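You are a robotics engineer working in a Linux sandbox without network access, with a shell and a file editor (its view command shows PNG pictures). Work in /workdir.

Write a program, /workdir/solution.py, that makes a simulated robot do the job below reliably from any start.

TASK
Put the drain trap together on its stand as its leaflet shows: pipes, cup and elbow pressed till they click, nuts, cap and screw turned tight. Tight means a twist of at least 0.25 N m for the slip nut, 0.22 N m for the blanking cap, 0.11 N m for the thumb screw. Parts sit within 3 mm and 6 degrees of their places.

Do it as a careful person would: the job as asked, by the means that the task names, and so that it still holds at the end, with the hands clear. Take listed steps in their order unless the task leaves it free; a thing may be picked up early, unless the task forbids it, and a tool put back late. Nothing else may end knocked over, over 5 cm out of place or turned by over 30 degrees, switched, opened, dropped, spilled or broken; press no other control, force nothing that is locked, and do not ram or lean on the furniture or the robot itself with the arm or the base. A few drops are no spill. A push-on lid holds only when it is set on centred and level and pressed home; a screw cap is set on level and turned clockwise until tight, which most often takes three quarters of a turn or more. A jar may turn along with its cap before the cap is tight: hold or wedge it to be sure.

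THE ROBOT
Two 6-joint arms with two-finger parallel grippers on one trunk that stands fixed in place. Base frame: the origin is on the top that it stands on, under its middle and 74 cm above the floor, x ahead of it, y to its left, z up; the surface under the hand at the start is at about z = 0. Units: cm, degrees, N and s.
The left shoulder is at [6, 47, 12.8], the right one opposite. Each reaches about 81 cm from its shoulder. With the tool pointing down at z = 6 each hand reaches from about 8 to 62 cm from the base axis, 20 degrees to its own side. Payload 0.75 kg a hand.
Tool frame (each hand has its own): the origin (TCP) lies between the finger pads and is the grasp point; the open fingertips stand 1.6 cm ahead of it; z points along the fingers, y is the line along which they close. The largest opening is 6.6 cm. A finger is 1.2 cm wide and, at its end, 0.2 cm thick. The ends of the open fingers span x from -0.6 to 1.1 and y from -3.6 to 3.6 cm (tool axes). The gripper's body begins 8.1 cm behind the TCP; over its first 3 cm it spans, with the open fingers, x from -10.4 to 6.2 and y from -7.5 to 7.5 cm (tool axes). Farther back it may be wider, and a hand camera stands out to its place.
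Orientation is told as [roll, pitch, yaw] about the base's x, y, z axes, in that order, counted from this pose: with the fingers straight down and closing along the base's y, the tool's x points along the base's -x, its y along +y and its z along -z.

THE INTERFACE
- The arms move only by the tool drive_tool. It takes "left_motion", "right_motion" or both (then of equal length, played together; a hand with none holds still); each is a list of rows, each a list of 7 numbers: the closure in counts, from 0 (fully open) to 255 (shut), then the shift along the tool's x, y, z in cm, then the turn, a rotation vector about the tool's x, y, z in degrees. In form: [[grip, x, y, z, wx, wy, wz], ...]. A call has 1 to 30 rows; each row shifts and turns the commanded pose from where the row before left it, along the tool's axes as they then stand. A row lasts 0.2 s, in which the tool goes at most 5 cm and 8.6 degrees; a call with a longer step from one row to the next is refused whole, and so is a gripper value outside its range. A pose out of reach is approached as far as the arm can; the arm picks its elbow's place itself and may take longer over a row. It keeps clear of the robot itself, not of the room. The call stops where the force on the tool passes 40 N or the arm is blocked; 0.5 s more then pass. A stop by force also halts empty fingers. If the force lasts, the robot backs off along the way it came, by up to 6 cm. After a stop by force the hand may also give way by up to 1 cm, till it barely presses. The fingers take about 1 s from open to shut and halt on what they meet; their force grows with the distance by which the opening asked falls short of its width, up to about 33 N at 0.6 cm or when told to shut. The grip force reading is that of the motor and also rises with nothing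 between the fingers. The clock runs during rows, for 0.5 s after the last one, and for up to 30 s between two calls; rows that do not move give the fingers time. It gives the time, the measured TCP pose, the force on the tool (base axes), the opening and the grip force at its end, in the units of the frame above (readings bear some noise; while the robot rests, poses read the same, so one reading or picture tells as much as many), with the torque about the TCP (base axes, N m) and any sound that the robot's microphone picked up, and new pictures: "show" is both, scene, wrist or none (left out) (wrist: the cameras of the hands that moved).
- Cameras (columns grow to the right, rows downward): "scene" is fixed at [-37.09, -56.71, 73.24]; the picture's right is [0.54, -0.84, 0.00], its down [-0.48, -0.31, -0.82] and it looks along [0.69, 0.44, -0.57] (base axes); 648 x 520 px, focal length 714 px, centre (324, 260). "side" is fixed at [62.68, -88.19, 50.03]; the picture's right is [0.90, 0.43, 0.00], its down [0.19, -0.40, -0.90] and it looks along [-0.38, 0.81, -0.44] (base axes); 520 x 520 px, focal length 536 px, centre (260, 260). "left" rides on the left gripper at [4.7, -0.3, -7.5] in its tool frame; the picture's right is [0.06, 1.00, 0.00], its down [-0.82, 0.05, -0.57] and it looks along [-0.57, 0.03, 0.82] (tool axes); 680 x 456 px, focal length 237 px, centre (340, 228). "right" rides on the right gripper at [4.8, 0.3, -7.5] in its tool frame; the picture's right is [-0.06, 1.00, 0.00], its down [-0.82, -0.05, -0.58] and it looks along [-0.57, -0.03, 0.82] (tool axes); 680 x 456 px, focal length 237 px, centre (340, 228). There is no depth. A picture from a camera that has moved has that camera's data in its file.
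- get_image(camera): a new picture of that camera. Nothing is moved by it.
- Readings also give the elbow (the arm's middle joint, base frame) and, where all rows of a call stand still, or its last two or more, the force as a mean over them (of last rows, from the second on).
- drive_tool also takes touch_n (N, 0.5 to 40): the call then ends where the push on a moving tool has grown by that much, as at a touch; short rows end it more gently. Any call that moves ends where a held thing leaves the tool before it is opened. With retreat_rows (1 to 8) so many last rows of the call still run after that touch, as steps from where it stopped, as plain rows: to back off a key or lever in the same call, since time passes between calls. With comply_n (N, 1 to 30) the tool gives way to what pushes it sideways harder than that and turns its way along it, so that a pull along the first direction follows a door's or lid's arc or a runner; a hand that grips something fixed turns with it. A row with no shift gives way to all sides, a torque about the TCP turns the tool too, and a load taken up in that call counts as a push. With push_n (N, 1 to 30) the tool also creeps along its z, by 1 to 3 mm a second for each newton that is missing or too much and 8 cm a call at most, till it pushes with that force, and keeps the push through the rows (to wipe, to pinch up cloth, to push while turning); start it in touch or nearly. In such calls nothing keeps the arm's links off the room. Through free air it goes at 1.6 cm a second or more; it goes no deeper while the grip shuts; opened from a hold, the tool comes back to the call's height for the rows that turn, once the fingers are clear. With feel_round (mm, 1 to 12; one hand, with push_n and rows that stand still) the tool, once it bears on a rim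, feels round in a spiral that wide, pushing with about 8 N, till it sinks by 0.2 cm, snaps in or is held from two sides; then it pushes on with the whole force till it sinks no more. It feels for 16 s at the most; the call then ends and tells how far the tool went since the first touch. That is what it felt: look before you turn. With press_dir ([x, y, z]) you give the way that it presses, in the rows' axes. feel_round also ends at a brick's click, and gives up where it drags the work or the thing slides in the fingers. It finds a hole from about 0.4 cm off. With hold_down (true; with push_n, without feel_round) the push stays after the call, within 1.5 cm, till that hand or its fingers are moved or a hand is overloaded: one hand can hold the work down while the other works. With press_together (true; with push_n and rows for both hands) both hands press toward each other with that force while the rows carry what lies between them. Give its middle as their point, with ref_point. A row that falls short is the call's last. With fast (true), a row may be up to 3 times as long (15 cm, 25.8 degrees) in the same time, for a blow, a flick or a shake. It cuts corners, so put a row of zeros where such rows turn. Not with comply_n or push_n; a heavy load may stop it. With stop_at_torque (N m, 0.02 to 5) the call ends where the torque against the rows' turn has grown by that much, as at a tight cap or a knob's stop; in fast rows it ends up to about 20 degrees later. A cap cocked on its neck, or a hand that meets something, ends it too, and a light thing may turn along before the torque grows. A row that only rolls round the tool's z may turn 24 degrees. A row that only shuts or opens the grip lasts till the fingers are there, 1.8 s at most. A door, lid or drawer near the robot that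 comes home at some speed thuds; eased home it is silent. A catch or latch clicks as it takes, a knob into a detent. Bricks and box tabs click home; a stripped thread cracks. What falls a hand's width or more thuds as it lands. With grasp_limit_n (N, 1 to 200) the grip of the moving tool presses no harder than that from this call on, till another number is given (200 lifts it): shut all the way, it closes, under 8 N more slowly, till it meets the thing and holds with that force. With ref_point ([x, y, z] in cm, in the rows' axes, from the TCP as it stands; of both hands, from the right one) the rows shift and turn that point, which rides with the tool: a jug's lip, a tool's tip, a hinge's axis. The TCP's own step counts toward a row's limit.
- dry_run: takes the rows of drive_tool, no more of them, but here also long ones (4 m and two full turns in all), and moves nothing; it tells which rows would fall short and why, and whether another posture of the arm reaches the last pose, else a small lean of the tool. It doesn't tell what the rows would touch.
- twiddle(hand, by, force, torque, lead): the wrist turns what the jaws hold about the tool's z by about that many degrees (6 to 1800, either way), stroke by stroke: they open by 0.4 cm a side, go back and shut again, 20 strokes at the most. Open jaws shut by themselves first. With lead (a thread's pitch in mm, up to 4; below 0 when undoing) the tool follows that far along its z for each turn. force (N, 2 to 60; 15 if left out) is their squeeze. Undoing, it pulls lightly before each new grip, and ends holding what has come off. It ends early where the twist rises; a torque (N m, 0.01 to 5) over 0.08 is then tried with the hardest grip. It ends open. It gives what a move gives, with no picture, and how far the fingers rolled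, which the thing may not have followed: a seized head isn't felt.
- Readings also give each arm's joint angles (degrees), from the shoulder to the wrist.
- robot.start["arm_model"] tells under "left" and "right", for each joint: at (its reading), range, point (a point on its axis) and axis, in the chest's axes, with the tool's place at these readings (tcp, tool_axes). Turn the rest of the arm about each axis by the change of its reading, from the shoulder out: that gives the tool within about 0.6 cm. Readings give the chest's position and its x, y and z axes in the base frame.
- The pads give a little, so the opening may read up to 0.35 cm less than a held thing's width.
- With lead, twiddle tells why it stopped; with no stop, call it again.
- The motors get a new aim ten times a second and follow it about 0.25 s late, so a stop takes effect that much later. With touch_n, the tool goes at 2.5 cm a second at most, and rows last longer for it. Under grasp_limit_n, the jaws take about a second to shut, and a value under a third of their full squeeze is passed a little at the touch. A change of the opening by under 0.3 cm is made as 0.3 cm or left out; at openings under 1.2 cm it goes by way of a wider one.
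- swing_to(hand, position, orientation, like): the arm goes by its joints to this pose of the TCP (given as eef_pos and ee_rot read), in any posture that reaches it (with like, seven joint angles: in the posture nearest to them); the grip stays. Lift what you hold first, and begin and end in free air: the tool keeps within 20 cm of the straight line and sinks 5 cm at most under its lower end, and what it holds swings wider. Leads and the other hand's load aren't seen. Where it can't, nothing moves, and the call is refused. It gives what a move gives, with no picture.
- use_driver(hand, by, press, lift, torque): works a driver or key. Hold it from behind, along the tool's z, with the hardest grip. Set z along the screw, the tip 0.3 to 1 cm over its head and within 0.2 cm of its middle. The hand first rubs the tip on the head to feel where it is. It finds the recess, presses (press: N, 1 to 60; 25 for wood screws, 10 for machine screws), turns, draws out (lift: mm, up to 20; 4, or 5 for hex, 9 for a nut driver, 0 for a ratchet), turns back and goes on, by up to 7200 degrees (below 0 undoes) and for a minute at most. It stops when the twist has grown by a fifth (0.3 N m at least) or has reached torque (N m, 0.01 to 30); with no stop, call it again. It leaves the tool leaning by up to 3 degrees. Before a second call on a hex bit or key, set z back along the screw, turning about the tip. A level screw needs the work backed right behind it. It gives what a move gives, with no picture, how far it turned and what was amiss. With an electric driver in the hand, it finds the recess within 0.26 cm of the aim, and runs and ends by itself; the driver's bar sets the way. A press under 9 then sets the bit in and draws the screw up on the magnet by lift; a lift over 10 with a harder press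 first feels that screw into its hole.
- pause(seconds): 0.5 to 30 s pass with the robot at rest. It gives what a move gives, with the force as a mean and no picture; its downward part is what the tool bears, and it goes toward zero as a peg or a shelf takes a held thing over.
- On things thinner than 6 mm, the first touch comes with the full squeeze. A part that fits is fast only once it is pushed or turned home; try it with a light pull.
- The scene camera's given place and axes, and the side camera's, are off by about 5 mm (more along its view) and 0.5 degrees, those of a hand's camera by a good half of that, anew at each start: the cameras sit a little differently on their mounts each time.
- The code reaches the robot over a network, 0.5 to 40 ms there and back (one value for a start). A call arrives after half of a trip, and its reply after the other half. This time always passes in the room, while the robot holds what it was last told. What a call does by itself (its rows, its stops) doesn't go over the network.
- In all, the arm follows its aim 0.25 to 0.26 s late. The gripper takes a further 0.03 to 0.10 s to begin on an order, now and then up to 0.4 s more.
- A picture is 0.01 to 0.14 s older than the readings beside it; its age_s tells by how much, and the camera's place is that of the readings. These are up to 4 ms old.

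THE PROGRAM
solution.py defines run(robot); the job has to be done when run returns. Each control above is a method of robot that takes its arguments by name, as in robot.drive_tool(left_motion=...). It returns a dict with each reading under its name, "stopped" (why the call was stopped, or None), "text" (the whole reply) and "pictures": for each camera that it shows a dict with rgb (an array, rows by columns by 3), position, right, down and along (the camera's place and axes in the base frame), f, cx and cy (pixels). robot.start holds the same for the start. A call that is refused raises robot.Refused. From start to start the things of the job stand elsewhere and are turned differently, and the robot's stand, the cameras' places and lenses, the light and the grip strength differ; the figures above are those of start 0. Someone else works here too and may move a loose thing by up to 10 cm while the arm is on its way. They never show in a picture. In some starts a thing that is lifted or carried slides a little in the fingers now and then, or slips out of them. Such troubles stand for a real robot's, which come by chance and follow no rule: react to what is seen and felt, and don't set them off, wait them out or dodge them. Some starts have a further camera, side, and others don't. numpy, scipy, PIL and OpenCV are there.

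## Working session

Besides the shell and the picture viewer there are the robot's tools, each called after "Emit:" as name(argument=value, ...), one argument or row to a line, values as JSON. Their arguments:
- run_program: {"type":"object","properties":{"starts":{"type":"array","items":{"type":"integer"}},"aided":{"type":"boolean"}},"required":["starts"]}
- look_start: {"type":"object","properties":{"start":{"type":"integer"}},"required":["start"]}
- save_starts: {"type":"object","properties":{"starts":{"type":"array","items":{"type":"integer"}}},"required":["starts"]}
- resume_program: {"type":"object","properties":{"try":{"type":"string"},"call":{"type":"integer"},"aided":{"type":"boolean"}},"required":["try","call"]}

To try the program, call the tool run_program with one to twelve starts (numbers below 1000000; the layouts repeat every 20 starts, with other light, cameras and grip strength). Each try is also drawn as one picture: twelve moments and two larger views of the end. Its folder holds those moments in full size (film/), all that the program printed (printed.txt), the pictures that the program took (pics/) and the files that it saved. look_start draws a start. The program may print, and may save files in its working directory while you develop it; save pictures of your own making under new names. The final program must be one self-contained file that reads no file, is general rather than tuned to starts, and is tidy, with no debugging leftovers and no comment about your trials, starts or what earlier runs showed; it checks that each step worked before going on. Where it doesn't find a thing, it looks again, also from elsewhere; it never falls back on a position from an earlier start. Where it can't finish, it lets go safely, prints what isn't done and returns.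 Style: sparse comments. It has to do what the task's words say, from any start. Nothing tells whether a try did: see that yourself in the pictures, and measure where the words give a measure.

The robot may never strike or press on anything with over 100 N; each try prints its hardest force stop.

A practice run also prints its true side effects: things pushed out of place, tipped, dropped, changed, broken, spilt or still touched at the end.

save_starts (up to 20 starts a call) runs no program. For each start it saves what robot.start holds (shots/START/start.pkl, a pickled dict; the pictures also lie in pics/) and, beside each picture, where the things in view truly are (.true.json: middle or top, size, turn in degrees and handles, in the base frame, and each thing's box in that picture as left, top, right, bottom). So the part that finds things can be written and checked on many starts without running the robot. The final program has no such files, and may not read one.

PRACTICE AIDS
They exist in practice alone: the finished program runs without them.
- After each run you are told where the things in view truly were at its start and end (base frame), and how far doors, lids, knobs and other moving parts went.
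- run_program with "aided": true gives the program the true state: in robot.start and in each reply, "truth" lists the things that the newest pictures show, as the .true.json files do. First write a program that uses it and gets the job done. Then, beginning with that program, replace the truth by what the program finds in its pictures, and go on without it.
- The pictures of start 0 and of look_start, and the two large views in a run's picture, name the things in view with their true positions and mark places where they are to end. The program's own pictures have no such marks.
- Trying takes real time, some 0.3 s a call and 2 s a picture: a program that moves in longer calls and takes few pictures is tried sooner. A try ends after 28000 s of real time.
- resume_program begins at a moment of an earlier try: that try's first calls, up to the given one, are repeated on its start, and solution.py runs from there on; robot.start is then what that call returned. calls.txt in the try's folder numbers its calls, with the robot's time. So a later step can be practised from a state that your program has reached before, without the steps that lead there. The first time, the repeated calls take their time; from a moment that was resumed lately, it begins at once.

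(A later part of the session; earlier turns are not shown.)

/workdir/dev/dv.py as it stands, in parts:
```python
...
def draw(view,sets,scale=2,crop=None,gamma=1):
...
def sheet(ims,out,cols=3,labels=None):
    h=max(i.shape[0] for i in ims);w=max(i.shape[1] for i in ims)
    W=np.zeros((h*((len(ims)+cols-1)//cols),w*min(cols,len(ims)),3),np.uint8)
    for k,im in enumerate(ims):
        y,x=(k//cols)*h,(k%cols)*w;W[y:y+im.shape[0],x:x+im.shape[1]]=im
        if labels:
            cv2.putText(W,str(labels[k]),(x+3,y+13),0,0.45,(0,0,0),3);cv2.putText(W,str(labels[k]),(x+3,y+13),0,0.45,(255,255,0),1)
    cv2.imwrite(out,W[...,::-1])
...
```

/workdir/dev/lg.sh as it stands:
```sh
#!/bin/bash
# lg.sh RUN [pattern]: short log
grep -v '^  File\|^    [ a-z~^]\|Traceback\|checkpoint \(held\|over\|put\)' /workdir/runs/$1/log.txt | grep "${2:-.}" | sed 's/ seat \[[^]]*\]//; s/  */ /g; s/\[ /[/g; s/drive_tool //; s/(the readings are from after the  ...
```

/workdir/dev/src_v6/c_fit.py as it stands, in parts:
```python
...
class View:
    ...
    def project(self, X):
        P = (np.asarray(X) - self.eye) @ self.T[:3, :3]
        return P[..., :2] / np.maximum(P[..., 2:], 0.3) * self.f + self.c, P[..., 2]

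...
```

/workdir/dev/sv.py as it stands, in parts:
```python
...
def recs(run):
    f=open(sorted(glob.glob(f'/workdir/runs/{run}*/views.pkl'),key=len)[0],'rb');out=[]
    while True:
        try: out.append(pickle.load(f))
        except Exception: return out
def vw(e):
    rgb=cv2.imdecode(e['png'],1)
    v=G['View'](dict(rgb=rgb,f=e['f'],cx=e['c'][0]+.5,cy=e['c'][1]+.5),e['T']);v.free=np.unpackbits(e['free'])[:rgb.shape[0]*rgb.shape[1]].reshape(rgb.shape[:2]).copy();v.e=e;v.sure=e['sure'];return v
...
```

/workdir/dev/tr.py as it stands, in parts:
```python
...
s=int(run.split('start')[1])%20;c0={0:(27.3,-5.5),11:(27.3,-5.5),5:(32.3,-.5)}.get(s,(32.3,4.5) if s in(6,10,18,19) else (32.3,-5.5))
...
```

```bash
cd /workdir; python3 dev/tr.py 038_start2 95 345 | cut -c1-100 | awk '{k=$3$4$5$6$7} k!=l{print} {l=k}' | head -20; dev/lg.sh 038_start2 '.' 190 | awk '{n=substr($1,2)+0} n>=112 && n<=176' | head -50;  dev/lg.sh 038_start2 '.' 190 | awk '{n=substr($1,2)+0} n>=324 && n<=343'
```

```text
97 T stan(0.0 0.0 5.9 y-90 t0)
138 r r5 p[-9.49  7.79  8.92] o[-82.5, -45.8, -172.7] F[2.9, 4.3, -3.0] M[0.16, 0.05, 0.16] g4.73 st
141 T stan(0.8 -0.2 6.0 y-87 t1)
149 T stan(0.8 -0.2 5.9 y-87 t0) pipe(9.5 6.5 14.1 y30 t67)
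177 r r2 p[ 1.16  0.65 15.01] o[-1.1, -1.1, -25.9] F[7.4, 6.6, 13.2] M[-0.07, 0.2, 0.05] g3.09 heard
179 T stan(0.8 -0.2 5.9 y-87 t0) pipe(0.7 0.8 13.0 y78 t0)
197 T pipe(0.7 0.8 13.0 y78 t0)
208 T stan(0.8 -0.2 5.9 y-87 t0) pipe(0.7 0.8 13.0 y78 t0)
210 T pipe(0.7 0.8 13.0 y78 t0)
214 T stan(0.8 -0.2 5.9 y-87 t0) pipe(0.7 0.8 13.0 y78 t0)
216 T pipe(0.7 0.8 13.0 y78 t0)
230 T stan(0.8 -0.2 5.9 y-87 t0) pipe(0.7 0.8 13.0 y78 t0)
232 T pipe(0.7 0.8 13.0 y78 t0)
236 T stan(0.8 -0.2 5.9 y-87 t0) pipe(0.7 0.8 13.0 y78 t0)
238 T pipe(0.7 0.8 13.0 y78 t0)
242 T stan(0.8 -0.2 5.9 y-87 t0) pipe(0.7 0.8 13.0 y78 t0)
246 T pipe(0.7 0.8 13.0 y78 t0)
255 T stan(0.8 -0.2 5.9 y-87 t0) pipe(0.7 0.8 13.0 y78 t0)
262 T pipe(0.7 0.8 13.0 y78 t0)
266 T stan(0.8 -0.2 5.9 y-87 t0) pipe(0.7 0.8 13.0 y78 t0)
#112 TRUE !down branch washer [0. 8.5 9.9] tilt 1 yaw 60.00 believed [-0.01 8.64 9.88] tilt 0
#116 spy right branch washer sure 0.62 score 0.56 n92 7.37 [-0.02 0.01 -0.13] 4.66
#116 TRUE put branch washer [0. 8.6 9.6] tilt 0 yaw 60.00 believed [-0.02 8.6 9.55] tilt 5
#116 TRUE step branch washer [0. 8.6 9.6] tilt 0 yaw 60.00 believed [-0.02 8.6 9.55] tilt 5
#120 watch left long pipe sure 0.78 score 0.65 n192 [-0.01 -0.05 -0.01] [0.1 0.1 0.4]
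#120 confirm 25.94 24.14
#122 watch left long pipe sure 0.73 score 0.71 n212 [0. 0.01 -0.02] [0.1 0.3 -0. ]
#122 confirm 26.82 24.51
#127 grab 0.08 3.02 3.20 F 33.0 0.1
#129 hold left long pipe sure 0.64 score 0.47 n127 [0.01 0.03 0.08] [-0.3 2.3 0.6] wide 0.47
#129 options inf 2.26 inf
#129 exchange 3.72 9
#133 hold left long pipe sure 0.74 score 0.52 n129 [-0.03 0. 0.02] [0.1 0.9 -0.2] wide 0.52
#137 watch right long pipe sure 0.57 score 0.55 n207 [-0.77 -0.15 -0.05] [5.7 2.1 12.5]
 #138 t289 : the right wrist leant on something, up to 20 N | stopped in row 5 (right hand): the arm was blocked
 #139 t290 : the right wrist leant on something, up to 15 N
 #140 t291 : the right wrist leant on something, up to 19 N
#141 watch right long pipe sure 0.00 score 0.34 n233 [-0.03 0.34 -0.09] [-1.9 -0.5 -1.3]
 #142 t293 : the right wrist leant on something, up to 19 N
#142 TRUE TROUBLE the hand is held off the long pipe long pipe [-8.2 12.9 8.6] tilt 83 yaw 12.00 believed [-8.18 12.95 8.89] tilt 81
 #143 t294 : the right wrist leant on something, up to 6 N
 #144 t294 : the right wrist leant on something, up to 6 N
 #145 t296 : the right wrist leant on something, up to 12 N
 #146 t298 : the right wrist leant on something, up to 13 N
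#147 options inf 2.26 inf
#147 exchange 3.89 11
#149 hold left long pipe sure 0.34 score 0.55 n128 [0.02 -0. -0.04] [-0.2 -1.2 0.3] wide 0.55
#153 watch right long pipe sure 0.42 score 0.54 n191 [-0.17 0.03 -0.1 ] [2.3 0.7 1.5]
#155 watch right long pipe sure 0.45 score 0.52 n221 [0.01 -0.07 0.01] [-0.2 0.1 0.3]
#158 grab 0.09 3.07 3.20 F 32.9 33.1
#161 hold right long pipe sure 0.49 score 0.54 n178 [-0.07 -0. -0.08] [-0. -0.8 0. ] wide 0.54
#163 options 0.22 4.33 inf
#163 TRUE held long pipe [9.5 6.3 13.8] tilt 67 yaw 31.00 believed [9.43 6.61 13.88] tilt 68
#166 hold right long pipe sure 0.36 score 0.51 n178 [0.02 -0. 0. ] [0.1 0. -0. ] wide 0.51
#168 relocked 0.25 0.51 [-2.52 1.71 0. ]
#168 hold right long pipe sure 0.51 score 0.47 n178 [-0.01 0. 0.01] [-0. -0.1 -0. ] wide 0.48
#171 hold right long pipe sure 0.51 score 0.50 n178 [-0.01 0. 0. ] [0. -0.1 0. ] wide 0.52
#172 down 1.91 [-0.04 0.03 1.91] [6.88 11.87 2.8 ]
#173 down 1.35 [-0.01 -0. 1.37] [0.07 -0.01 1.47]
#174 down 0.76 [-0.01 -0.02 0.65] [1.11 1.51 2.56]
#175 down 0.15 [0.01 -0. 0.16] [0.83 0.69 2.97]
#176 pressed 15 [-0.01 -0.06 -0.22] [0. 0.2 -0. ] [4.3 3.9 8.7] 1
#324 options 0.16 4.26 inf
#324 TRUE held short pipe [10.3 7.3 9.6] tilt 86 yaw -107.00 believed [10.06 7.65 9.79] tilt 86
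#328 hold right short pipe sure 0.36 score 0.45 n178 [0.01 -0.02 0. ] [0.5 -0.2 0. ] wide 0.45
#330 hold right short pipe sure 0.37 score 0.46 n178 [0.01 -0. 0.01] [-0.1 0.1 -0. ] wide 0.48
#333 hold right short pipe sure 0.35 score 0.46 n176 [0.04 0. -0.01] [-0.2 0.5 -0. ] wide 0.48
#335 down 1.92 [-0. -0.11 1.86] [-2.53 -2.97 1.81]
#336 down 1.35 [0.14 -0.09 1.73] [4.38 1.52 16.1 ]
#339 down 1.86 [0.11 -0.1 1.74] [0. 1.05 3.47]
#340 down 1.35 [0.17 -0.14 1.69] [5.35 4.11 9.17]
#341 down 1.18 [0.3 -0.16 1.6 ] [4.33 1.5 13.15]
#342 down 0.66 [0.57 -0.21 1.45] [5.72 -0.1 16.43]
#343 pressed 15 [0.02 -0.02 -0.01] [0.3 0.2 -0.3] [6.7 6.5 12.3] 1
```

```bash
cd /workdir; sed -n 60,160p src/j_plan.py
```

```text
        """For a hand that holds the part by G, the cost of the other hand's coming to each grip and spin."""
        solids = hand_solids(G, width) + hand_solids(G, min(width + 1, OPEN))[-2:]
        grips, widths = self.G[among], self.width[among]
        cost = np.empty((len(grips), len(self.spun)))
        for w in np.unique(widths):
            centres, radii = hand_balls(min(w + SPREAD_OPEN, OPEN))
            tools = (self.spun @ grips[widths == w][:, None]).reshape(-1, 4, 4)
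            free = clearance(solids, spread_over(tools, centres), radii, 1.5).reshape(-1, len(self.spun))
            cost[widths == w] = np.where(free > 0.25, HAND_OVER + 1.5 * np.exp(-free / 0.5), np.inf)
        return cost

    def via(self, onward, beaten):
        """For each grip, the cost of passing the part on to the other hand and of what that has left to do."""
        best = np.argsort(onward)[:6]
        return self.shallow + [(self.meeting(G, width, best).min(1) + onward[best]).min() if onward.min() + HAND_OVER < rival else np.inf
                               for G, width, rival in zip(self.G, self.width, beaten)]

    def pick(self, arms, shun=()):
        """The best arm, grip and opening for taking the part from where it lies."""
        part, best = self.part, (np.inf,)
        grips = (self.spun @ self.G[:, None]).reshape(-1, 4, 4)
        tools, width = part.T @ grips, np.repeat(self.width, len(self.spun))
        lean, slant = np.arccos(np.clip(-tools[:, 2, 2], -1, 1)), np.abs(tools[:, 2, 1])
        solids = self.cell.obstacles(but=[part])
        for arm in arms:
            onward = np.minimum(np.repeat(self.outlook[arm], len(self.spun)), self.relay + 0.5 if part.T[2, 2] > 0.5 and len(arms) > 1 else 30)
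            for spare, graze, penalty in ((SPREAD_OPEN, 0, 0), (0.8, 0, 0.8), (0.6, 0.3, 8)):
                cost = rate(self.cell, arm, tools, width + spare, solids, (lean < 62 * DEG) & (slant < 0.62) & (onward + penalty < best[0]), graze)
                cost += 0.5 * rate(self.cell, arm, tools @ pose((0, 0, -5)), width + spare, solids, np.isfinite(cost))
                cost += 0.5 * rate(self.cell, arm, tools, width - 0.3, solids, np.isfinite(cost), graze)
                cost += onward + penalty + 0.7 * lean ** 2 + 1.5 * slant
                if part.sink and part.T[2, 3] > 1.7:    # on its peg a ring rocks, except where the bar bears it
                    cost += 0.5 * np.abs(spread_over(tools, 1.5 * EZ[None])[:, 0, 0] - part.T[0, 3])
                for hand, T in shun:
                    cost += 2.0 * (hand is arm) * np.exp(-np.linalg.norm(tools[:, :3, :3] - T[:3, :3], axis=(1, 2)) ** 2 / 0.3)
                k = int(np.argmin(cost))
                if cost[k] < best[0]:
                    best = cost[k], arm, grips[k], width[k], min(width[k] + spare, OPEN)
        if not np.isfinite(best[0]):
            raise Trouble("no grip reaches the " + part.name)
        return best[1:]

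    def exchange(self, giver):
        """Where the giver is to hold the part, and the grip by which the other hand takes it."""
        cell, taker, held = self.cell, self.cell.other(giver), inv(self.part.in_hand)
        cost = self.meeting(held, giver.gap + 0.15) + np.minimum(self.outlook[taker], 30)[:, None]
        count = 2000
        places = np.tile(np.eye(4), (count, 1, 1))
        places[:, :3, :3] = turns(2, cell.rng.uniform(-4, 4, count)) @ turns(1, np.arccos(cell.rng.uniform(0, 1, count))) @ turns(2, cell.rng.uniform(-4, 4, count)) @ DOWN
        middle = (giver.state[7] + taker.state[7]) / 2
        places[:, :3, 3] = cell.rng.uniform((-15, middle - 12, 7), (12, middle + 12, 18), (count, 3))
        solids, best = cell.obstacles(but=[self.part]), (np.inf,)
        giving = rate(self.cell, giver, places, np.full(count, giver.gap), solids) + 0.12 * places[:, 2, 3]
        giving += 0.5 * rate(self.cell, giver, places @ pose((0, 0, -6)), np.full(count, giver.gap + 1), solids, np.isfinite(giving))
        giving[clearance(solids, spread_over(places @ self.part.in_hand, self.part.skin[::3]), far=3.0) < 2.5] = np.inf
        cost += cell.rng.uniform(0, 0.3, cost.shape)
        for tried, k in enumerate(np.argsort(cost, axis=None)[:150]):
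            i, j = np.unravel_index(k, cost.shape)
            if cost[i, j] + giving.min() + 0.05 * tried >= best[0]:
                break
            G, width = self.spun[j] @ self.G[i], np.full(count, self.width[i] + SPREAD_OPEN)
            tools = places @ self.part.in_hand @ G
            total = cost[i, j] + giving + rate(self.cell, taker, tools, width, solids, np.isfinite(giving))
            total += 0.5 * rate(self.cell, taker, tools @ pose((0, 0, -6)), width, solids, np.isfinite(total))
            for n in np.argsort(total)[:4]:
                if total[n] < best[0] and cell.free(taker, taker.inverse(tools[n][None] @ pose((0, 0, -6))), cell.arm_solids(giver, giver.inverse(places[n])))[0] > 1:
                    best = total[n], places[n], G, self.width[i]
        note("exchange", best[0], tried)
        if not np.isfinite(best[0]):
            raise Trouble("the %s cannot be passed to the other hand" % self.part.name)
        return best[1:]

    def free_spot(self, arm, taker=None):
        """The tool pose in which this hand can set the held part down on free, level ground, and how the part will lie."""
        cell, part, count = self.cell, self.part, 3000
        flat = [R for R in postures(part) if wobble(part, pose((10, 20, resting(part, R, (10, 20))), R)) < 0.1 and R[2, 2] > -0.7]
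        rests = np.tile(np.eye(4), (count, 1, 1))
        rests[:, :3, :3] = turns(2, cell.rng.uniform(-4, 4, count)) @ np.array(flat)[cell.rng.integers(len(flat), size=count)] @ self.spun[
            cell.rng.integers(len(self.spun), size=count), :3, :3]
        rests[:, :2, 3] = xy = cell.rng.uniform((-18, -25), (16, 25), (count, 2))
        around = ground(xy[:, None] + (part.size + 0.7) * np.array([(1, 1), (1, -1), (-1, 1), (-1, -1)]))
        places, lean, way = rests.copy(), cell.rng.choice([0, 0, 12, 25], count) * DEG, turns(2, cell.rng.uniform(-4, 4, count))
        places[:, :3, :3] = way @ turns(1, lean) @ np.swapaxes(way, 1, 2) @ rests[:, :3, :3]
        for T in (rests, places):
            T[:, 2, 3] = around[:, 0] - (T[:, 2, :3] @ part.skin.T).min(1)
        solids, tools = cell.obstacles(but=[part]), places @ inv(part.in_hand)
        drop = np.maximum(around[:, 0] - spread_over(tools, hand_balls(arm.gap + 1.3)[0])[:, :, 2].min(1), 0)
        tools = shifted(tools, drop[:, None] * EZ)
        room = clearance([solid for solid in solids if solid[0] not in (BOARD, TABLE)], spread_over(places, part.skin[::2]), far=3.0)
        width, level = np.full(count, arm.gap + 1.3), np.ptp(around, axis=1) == 0
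        cost = rate(cell, arm, shifted(tools, 0.3 * EZ), width, solids, level & (room > 1.2) & (drop < 1.5) & (tools[:, 2, 2] < -0.3))
        cost += rate(cell, arm, shifted(tools, 3 * EZ), width, solids, np.isfinite(cost)) + 3 * drop + 8 * lean + 2 * np.maximum(tools[:, 2, 2] + 0.7, 0)
        cost += 0.3 * (3 - room) + 0.7 * (around[:, 0] == 0) + (rests[:, 2, 2] < 0.9) * (part.half < 2.5) + 0.02 * np.abs(xy[:, 1])
        if taker:
            cost += (np.maximum(np.linalg.norm(xy - taker.state[6:8], axis=1) - 53.5, 0) / 1.7) ** 2
        if not np.isfinite(cost.min()):
            raise Trouble("there is no free spot for the " + part.name)
        return tools[np.argmin(cost)], rests[np.argmin(cost)]
```

```bash
cd /workdir; sed -n '1,/^SURVEYS/p' src/i_find.py; dev/lg.sh 038_start10 '.' 170 | awk '{n=substr($1,2)+0} n>=76 && n<=135' | head -40; ls runs/038_start10/film | head -20; cat dev/sv.py | head -30
```

```text
# ---------------------------------------------------------------- finding loose parts

GRID = np.stack(np.meshgrid(np.arange(-26, 27, 0.4), np.arange(-56, 58, 0.4), indexing="ij"), -1)
WOOD = (BOARD, TABLE, HOLDER)
BRIGHTNESS = {"white": (-0.3, 9), "grey": (-0.7, 0.05), "black": (-9, -0.6), "metal": (-0.7, 9)}
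VIVID = ("brass", "red", "blue")
SURVEYS = ([(4, 8), (17, 8), (17, 22), (4, 22), (4, 36), (17, 36)], [(-10, 8), (-10, 22), (-6, 38), (10, 44), (22, 29), (10, 15)])
#76 watch right branch washer sure 0.79 score 0.58 n81 [0.02 0.16 0.08] [-0.1 0.3 0. ]
#76 confirm 9.27 6.52
#78 watch right branch washer sure 0.78 score 0.52 n98 [-0. 0.01 -0. ] [0.4 -0.5 -0. ]
#78 confirm 8.86 6.56
#80 grab 0.09 2.44 2.54 F 0.0 7.4
#82 hold right branch washer sure 0.00 score 0.54 n90 [0.06 -0. -0.12] [-0. -0.2 -0. ] wide 0.54
#82 options inf 9.02 3.71
#84 hold right branch washer sure 0.58 score 0.49 n90 [0.01 -0. 0.02] [0. -0.4 0. ] wide 0.50
#88 watch right branch washer sure 0.51 score 0.53 n80 [-0.01 0. 0.04] [-0.7 -0.8 -0. ]
#92 watch left branch washer sure 0.88 score 0.66 n83 [-0.09 0.02 0.12] [0.2 3. -0. ]
#92 confirm 12.56 12.01
#94 watch left branch washer sure 0.00 score 0.61 n104 [0.02 -0.02 0.05] [0.1 0.2 -0. ]
#94 confirm 11.46 11.10
#99 grab 0.28 2.99 2.54 F 4.4 0.1
#100 TRUE TROUBLE the branch washer has slipped out of the fingers branch washer unknown [-13.7 -6.6 0.2] 
#130 pegged branch washer -8.75
#130 pegged pipe seal 8.01
#130 pegged pipe seal 12.07
#130 pegged waste gasket 32.49
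#132 spot [24. -56. 0.4] sure 0.43 {}
#134 spot [24.4 -52. 3.7] sure 0.64 {'waste flange': np.float64(5.1)}
00_0s.png
01_52s.png
02_121s.png
03_199s.png
04_316s.png
05_498s.png
06_778s.png
07_968s.png
08_1198s.png
09_1486s.png
10_1829s.png
11_2202s.png
"""sv.py RUN sel [scale] [crop]: show logged views. sel = comma list of call numbers or a word"""
import sys;sys.path.insert(0,'/workdir/dev')
from dv import *
G=load('a','b','c','d','e','f')
def recs(run):
    f=open(sorted(glob.glob(f'/workdir/runs/{run}*/views.pkl'),key=len)[0],'rb');out=[]
    while True:
        try: out.append(pickle.load(f))
        except Exception: return out
def vw(e):
    rgb=cv2.imdecode(e['png'],1)
    v=G['View'](dict(rgb=rgb,f=e['f'],cx=e['c'][0]+.5,cy=e['c'][1]+.5),e['T']);v.free=np.unpackbits(e['free'])[:rgb.shape[0]*rgb.shape[1]].reshape(rgb.shape[:2]).copy();v.e=e;v.sure=e['sure'];return v
if __name__=='__main__':
    run,sel=sys.argv[1:3];scale=float(sys.argv[3]) if len(sys.argv)>3 else .7;half=int(sys.argv[4]) if len(sys.argv)>4 else 0
    over=len(sys.argv)<=5
    R=recs(run);R=[e for e in R if (str(e['n']) in sel.split(',') or any(s in ' '.join(e['words']) for s in sel.split(',') if not s.isdigit()))]
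    parts=G['make_parts']();ims=[]
    for e in R:
        v=vw(e);sets=[];p=next((p for p in parts if p.name in e['words']),None)
        blk=G['SCREENS']
        sets=[v.edges(G['LANDMARKS'],blk,9.)[0]] if over else []
        crop=None
        if p is not None and e['fit'] is not None:
            if over: sets.append(v.edges(p.solids(e['fit']),(),6.)[0])
            if half: u=v.project(e['fit'][:3,3])[0];crop=(u[0]-half,u[1]-half,u[0]+half,u[1]+half)
        elif half: u=v.project(G['INLET']+[0,0,3])[0];crop=(u[0]-half,u[1]-half,u[0]+half,u[1]+half)
        ims.append(draw(v,sets,scale,crop))
    cols=max(1,int(1500//ims[0].shape[1]))
    sheet(ims,'/workdir/v/s.png',cols,['%d %s %.2f %.2f'%(e['n'],' '.join(e['words'])[:22],e['sure'],e['score']) for e in R])
```

```bash
cd /workdir; dev/lg.sh 038_start10 'spot\|found' 110 | awk '{n=substr($1,2)+0} n<=260' | sed 's/np.float64//g' | tail -42 | cut -c1-100; python3 dev/tr.py 038_start10 92 101 1 | cut -c1-120; python3 - <<'E'
import sys;sys.path.insert(0,'/workdir/dev')
sys.argv=['x']
from sv import *
R=recs('038_start10')
ims=[];lab=[]
for e in R:
    if e['n'] in (94,): ims.append(draw(vw(e),[],0.9,None));lab.append(str(e['n']))
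for e in R:
    v=vw(e);uv,d=v.project(np.array([-13.7,-6.6,0.2]))
    if 100<e['n']<330 and d>0 and 20<uv[0]<660 and 20<uv[1]<330 and len(ims)<4: ims.append(draw(v,[np.array([[-13.7,-6.6,0.2]])],0.9,None));lab.append(str(e['n']))
sheet(ims,'/workdir/v/s.png',2,lab)
E
```

```text
#173 spot [5.2 20. 2.4] sure 0.89 {'slip nut': (24.8), 'waste cup': (12.4), 'outlet elbow'
#175 spot [20.8 20.8 1. ] sure 0.91 {'thumb screw': (23.3)}
#177 spot [23.6 23.2 3.7] sure 0.00 {}
#179 spot [23.2 26.8 3.7] sure 0.00 {}
#181 spot [13.2 36.8 3.7] sure 0.00 {'short pipe': (16.3), 'slip nut': (25.4), 'waste cup'
#183 spot [-0.4 40.8 3.7] sure 0.80 {'long pipe': (8.4), 'short pipe': (16.1), 'blanking c
#185 spot [-2. 40.8 0.4] sure 0.75 {'long pipe': (11.9), 'short pipe': (17.6), 'blanking c
#187 spot [6.4 41.2 3.7] sure 0.72 {}
#187 TRUE found branch washer 0 branch washer unknown [-3.5 -20. 2. ] 
#187 TRUE found long pipe 72 long pipe [8.6 4.3 2.4] tilt 90 yaw 153.00 believed [8.71 4.23 2.43] ti
#187 TRUE found short pipe 39 short pipe [16.7 -14. 2.4] tilt 90 yaw 56.00 believed [16.72 -14.03 2.
#187 TRUE found blanking cap 16 blanking cap [18.7 -20.5 1.6] tilt 27 yaw -4.00 believed [18.76 -20.
#187 TRUE found pipe seal 8 pipe seal [-3.5 28. 2.1] tilt 0 yaw -90.00 believed [-3.28 28.26 1.97] t
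#187 TRUE found pipe seal 12 pipe seal [-3.5 -28. 2.1] tilt 0 yaw -90.00 believed [-3.34 -27.94 1.92
#187 TRUE found slip nut 55 slip nut [-1.9 40.8 1. ] tilt 0 yaw 117.00 believed [-1.86 40.89 1.04] t
#187 TRUE found slip nut 55 slip nut [7.7 -38.1 1. ] tilt 0 yaw -137.00 believed [7.79 -38.08 0.99] 
#187 TRUE found waste cup 74 waste cup [13.4 36.5 2.3] tilt 71 yaw -175.00 believed [13.5 36.54 2.39
#187 TRUE found outlet elbow 44 outlet elbow [18.3 -36.8 1.7] tilt 90 yaw -46.00 believed [17.88 -36
#187 TRUE found waste gasket 32 waste gasket [-3.5 20. 2. ] tilt 0 yaw -90.00 believed [-3.47 20.09 
#187 TRUE found waste flange 60 waste flange [5. 20. 1.7] tilt 0 yaw -90.00 believed [5. 19.84 1.94]
#187 TRUE found thumb screw 23 thumb screw [20.4 20.2 0.9] tilt 90 yaw -109.00 believed [20.52 20.33
#187 TRUE found strainer dome 41 strainer dome [19.9 4.7 1.9] tilt 0 yaw 101.00 believed [19.87 4.68
#212 TRUE found branch washer 0 branch washer unknown [-3.5 -20. 2. ] 
#212 TRUE found long pipe 72 long pipe [8.6 4.3 2.4] tilt 90 yaw 153.00 believed [8.71 4.23 2.43] ti
#212 TRUE found short pipe 39 short pipe [16.7 -14. 2.4] tilt 90 yaw 56.00 believed [16.72 -14.03 2.
#212 TRUE found blanking cap 16 blanking cap [18.7 -20.5 1.6] tilt 27 yaw -4.00 believed [18.76 -20.
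#212 TRUE found pipe seal 31 pipe seal [-3.5 28. 2.1] tilt 0 yaw -90.00 believed [-3.48 28.04 2.06] 
#212 TRUE found pipe seal 17 pipe seal [-3.5 -28. 2.1] tilt 0 yaw -90.00 believed [-3.51 -28.04 2.06
#212 TRUE found slip nut 55 slip nut [-1.9 40.8 1. ] tilt 0 yaw 117.00 believed [-1.86 40.89 1.04] t
#212 TRUE found slip nut 55 slip nut [7.7 -38.1 1. ] tilt 0 yaw -137.00 believed [7.79 -38.08 0.99] 
#212 TRUE found waste cup 74 waste cup [13.4 36.5 2.3] tilt 71 yaw -175.00 believed [13.5 36.54 2.39
#212 TRUE found outlet elbow 44 outlet elbow [18.3 -36.8 1.7] tilt 90 yaw -46.00 believed [17.88 -36
#212 TRUE found waste gasket 34 waste gasket [-3.5 20. 2. ] tilt 0 yaw -90.00 believed [-3.47 20.09 
#212 TRUE found waste flange 60 waste flange [5. 20. 1.7] tilt 0 yaw -90.00 believed [5. 19.84 1.94]
#212 TRUE found thumb screw 23 thumb screw [20.4 20.2 0.9] tilt 90 yaw -109.00 believed [20.52 20.33
#212 TRUE found strainer dome 41 strainer dome [19.9 4.7 1.9] tilt 0 yaw 101.00 believed [19.87 4.68
#219 TRUE TROUBLE the branch washer is not to be found branch washer unknown [-13.7 -6.6 0.2] 
#251 spot [24.8 -46.8 3.7] sure 0.49 {'slip nut': (3.0), 'waste flange': (12.4)}
#253 spot [7.6 -38.4 0.4] sure 0.68 {'short pipe': (5.7), 'blanking cap': (9.4), 'slip nut
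#255 spot [25.2 -38. 3.9] sure 0.00 {}
#257 spot [26.8 -38. 4.9] sure 0.00 {}
#259 spot [9.2 -37.2 3.7] sure 0.00 {'short pipe': (9.2), 'slip nut': (55.3), 'waste cup':
92 T stan(0.0 0.0 5.9 y-90 t0)
93 l r5 p[-13.4   -6.3    4.09] o[-0.1, -10.1, -167.2] F[-0.7, 3.9, 1.8] M[0.07, -0.06, 0.01] g3.09 
94 T stan(0.0 0.0 5.9 y-90 t0)
95 l r5 p[-13.72  -6.6    2.25] o[-0.4, -10.3, -167.4] F[0.7, 3.2, 7.5] M[0.16, -0.07, -0.05] g3.07 
96 l r3 p[-13.71  -6.63   2.24] o[-0.1, -10.3, -167.3] F[1.8, -2.0, 9.9] M[0.18, -0.02, -0.05] g2.99 
97 l r3 p[-13.72  -6.64   2.23] o[0.1, -10.5, -167.4] F[-3.1, 6.9, 10.4] M[0.22, -0.06, 0.0] g2.99 
98 l r3 p[-13.68  -6.71   2.25] o[0.3, -10.4, -166.9] F[0.7, -0.1, 13.3] M[0.47, 0.13, -0.02] g3.15 
99 l r2 p[-13.71  -6.62   2.25] o[0.2, -10.4, -166.8] F[0.51, 0.33, 15.31] M[0.45, 0.06, 0.01] g2.99 
100 l r7 p[-13.75  -6.59   6.28] o[0.2, -10.1, -167.0] F[-0.2, -0.7, -3.9] M[-0.19, -0.15, 0.02] g0.55 
101 l r3 p[-13.66  -6.92   7.61] o[1.7, -10.1, -167.2] F[0.2, -0.8, -6.1] M[-0.15, -0.07, 0.08] g0.00 
```

View /workdir/v/s.png

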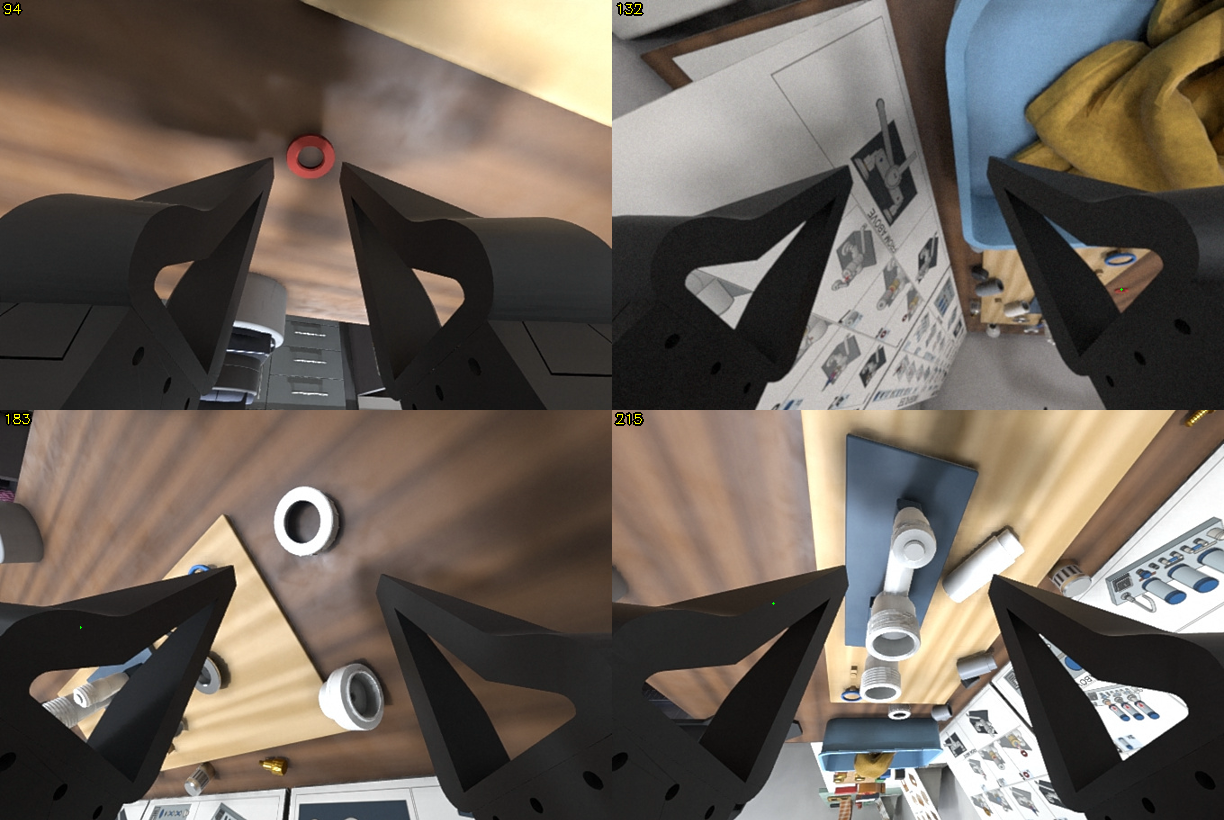

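```bash
cd /workdir; cp -r src dev/src_v7; cat dev/ed.py; cat dev/mock2.py; sed -n '/^def clearance/,/^def [a-z_]*(/p' src/b_shapes.py; grep -n "ears\.\|clicked" src/*.py | cut -c1-170; grep -n "levers" src/*.py | cut -c1-200; cat dev/mk.sh
```

```text
def sub(f,a,b,n=1):
    f='/workdir/'+(f if '/' in f else [p for p in __import__('glob').glob('/workdir/src/'+f+'_*')][0][9:])
    s=open(f).read();assert a in s,(f,a);open(f,'w').write(s.replace(a,b,n))
"""crash test of the whole job: blind kinematic robot, fits always agree. mock2.py START [fail rate]"""
import sys,os,runpy,pickle,numpy as np
from mock import Mock
s=int(sys.argv[1]);rate=float(sys.argv[2]) if len(sys.argv)>2 else 0;os.environ['START']=str(s);os.makedirs('/tmp/mock%d'%s,exist_ok=True);os.chdir('/tmp/mock%d'%s)
g={};exec(compile(open('/workdir/solution.py').read(),'/workdir/solution.py','exec'),g);rng=np.random.default_rng(s)
g['FRICTION']*=1e-3;g['SAG']*=0
class M(Mock):
    def drive_tool(m,**k):
        r=Mock.drive_tool(m,**k);job=g['JOB'][0]
        for a in job.arms:
            if a.name+'_motion' in k:
                if a.grip==255: m.gap[a.name]=r[a.name+'_finger_gap']=W[0]-.1
                if PRESS[0] and rng.random()<.4: r['text']='heard: snap'+' pop'*(rng.random()<rate)
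                elif rng.random()<rate*.02: r['text']='heard: '+['pop','thud'][rng.random()<.3]
                if 'stop_at_torque' in k and rng.random()<.5: r['stopped']='torque'
                if a.held and rng.random()<rate*.05: r['text']='the held thing left the tool'
            r[a.name+'_torque']=[0,0,.5]
        return r
PRESS=[0];pr=g['Fitter'].press
def press(self,*a):
    PRESS[0]=1
    try: return pr(self,*a)
    finally: PRESS[0]=0
g['Fitter'].press=press;g['STIFFNESS']=g['STIFFNESS']*1e3
W=[0];grab=g['Handler'].grab
def gr(self,arm,part,G,width,*o): W[0]=width;grab(self,arm,part,G,width,*o)
g['Handler'].grab=gr
fit=lambda views,e,T,C,*a,**k:(e(views[0],T),g['Fit'](T,C,.6 if rng.random()>rate*.1 else .1,100))[1]
real=g['search'];find=g['Cell'].find_stand
def fs(self): find(self);g['search']=g['refine']=fit;g['evidence']=lambda *a:10;g['guesses']=lambda p,v,xy:[p.T]
g['Cell'].find_stand=fs
def survey(self):
    for a in self.arms: a.wood=(1,0,0)
    for p,T in zip(self.parts,pickle.load(open(f'/tmp/poses{s}.pkl','rb'))):
        if not p.placed: p.T=T
g['Finder'].survey=survey
st=g['Fitter'].stroke
def stroke(self,arm,part,sweep):
    t=st(self,arm,part,sweep)
    if t: part.in_hand=g['inv'](arm.tool)@part.seat
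    return t
g['Fitter'].stroke=stroke
sy=g['Fitter'].spy
def spy(self,part,view,T):
    f=sy(self,part,view,g['pose'](part.seat[:3,3]+[.2*(rng.random()<.5)*(part.name=='waste gasket'),0,0],T[:3,:3]));return f
g['Fitter'].spy=spy
m=M(s);g['run'](m);print('calls',m.n)
def clearance(solids, P, radii=0.0, far=2.0):
    """For sets of balls P (sets, balls, 3), each set's least distance to the placed shapes, up to far."""
    flat = P.reshape(-1, 3)
    r = np.broadcast_to(radii, P.shape[:-1]).ravel()
    best, square, reach = np.full(len(flat), far), np.einsum("ij,ij->i", flat, flat), r + far
    for shape, T in solids:
        c = T[:3, :3] @ shape.centre + T[:3, 3]
        near = np.flatnonzero(square - 2 * flat @ c + c @ c < (shape.radius + reach) ** 2)
        if len(near):
            best[near] = np.minimum(best[near], shape.distance((flat[near] - T[:3, 3]) @ T[:3, :3]) - r[near])
    return best.reshape(P.shape[:-1]).min(-1)


def spread_over(T, X):
src/f_parts.py:60:        self.placed = self.clicked = self.done = self.slender = False
src/g_arm.py:107:        picture = picture or self.ears.hear(self.robot.get_image(camera=self.name))["pictures"][self.name]
src/g_arm.py:151:            self.take(self.ears.hear(reply))
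src/g_arm.py:181:            self.take(self.ears.hear(reply))
src/l_fit.py:83:            if self.ears.open and sunk > -0.9:
src/l_fit.py:86:                note("pressed", force, untwist(arm.tool @ inv(start), apply(start, EZ)), arm.force, self.ears.open)
src/l_fit.py:88:        note("eased", untwist(arm.tool @ inv(start), apply(start, EZ)), arm.force, self.ears.open)
src/l_fit.py:89:        return not self.ears.open
src/l_fit.py:95:        self.ears.open += 1
src/l_fit.py:96:        part.clicked = self.press(arm, 31)
src/l_fit.py:188:        part.placed = part.clicked = part.done = False
src/l_fit.py:233:        clicked = self.press(arm, 31)
src/l_fit.py:237:        if not self.review(part, self.look(arm)) or not clicked and part.T[2, 3] - seat[2, 3] > 0.3:
src/l_fit.py:239:        return clicked
src/l_fit.py:267:            note("piece", (arm.q[5] - start) / DEG, self.height(arm), arm.force, arm.twist, self.ears.open)
src/l_fit.py:268:            if reply["stopped"] or self.ears.open or part.slender and self.height(arm) < -0.6:
src/l_fit.py:271:        tight = not self.ears.open and (reply["stopped"] or arm.twist > 0.8 * part.torque) and self.snug(arm, part)
src/l_fit.py:278:        while len(twists) < 14 and arm.room(arm.joints) > -3 * DEG and not self.ears.open:
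src/l_fit.py:298:            if tight or self.ears.open:
src/m_job.py:40:        if not part.clicked:
src/m_job.py:41:            self.ears.open = max(self.ears.open, 1)
src/m_job.py:57:        self.ears.alarm, self.landmarks, self.host = False, STAND, None
src/m_job.py:71:                if self.ears.open and part.placed and part.top:
src/m_job.py:77:        self.ears.open = 0
src/m_job.py:84:            self.ears.alarm = True
src/m_job.py:93:                if self.ears.alarm:
src/m_job.py:95:                if self.ears.open:
src/e_kin.py:37:def levers(shoulder, q, ahead):
src/e_kin.py:46:    levers = T[:3, 3] - np.array([shoulder, shoulder, elbow, wrist, wrist, wrist])
src/e_kin.py:47:    return np.c_[np.cross(axes, levers), axes].T
src/g_arm.py:167:        return q + self.slack + SAG * levers(self.shoulder, q, -8) - push * levers(self.shoulder, q, 1) / STIFFNESS
#!/bin/bash
# mk.sh NAME [run tag]
cd /workdir; { cat src/[a-y]_*.py dev/harness.py; if [ -n "$2" ]; then echo "RESUME=('$2','$3')"; else echo "RESUME=None"; fi; cat dev/$1.py; } > solution.py; python3 -c "compile(open('solution.py').read(),'s','exec')"
if [ -n "$2" ]; then grep "checkpoint $3 " runs/$2/log.txt; fi
```

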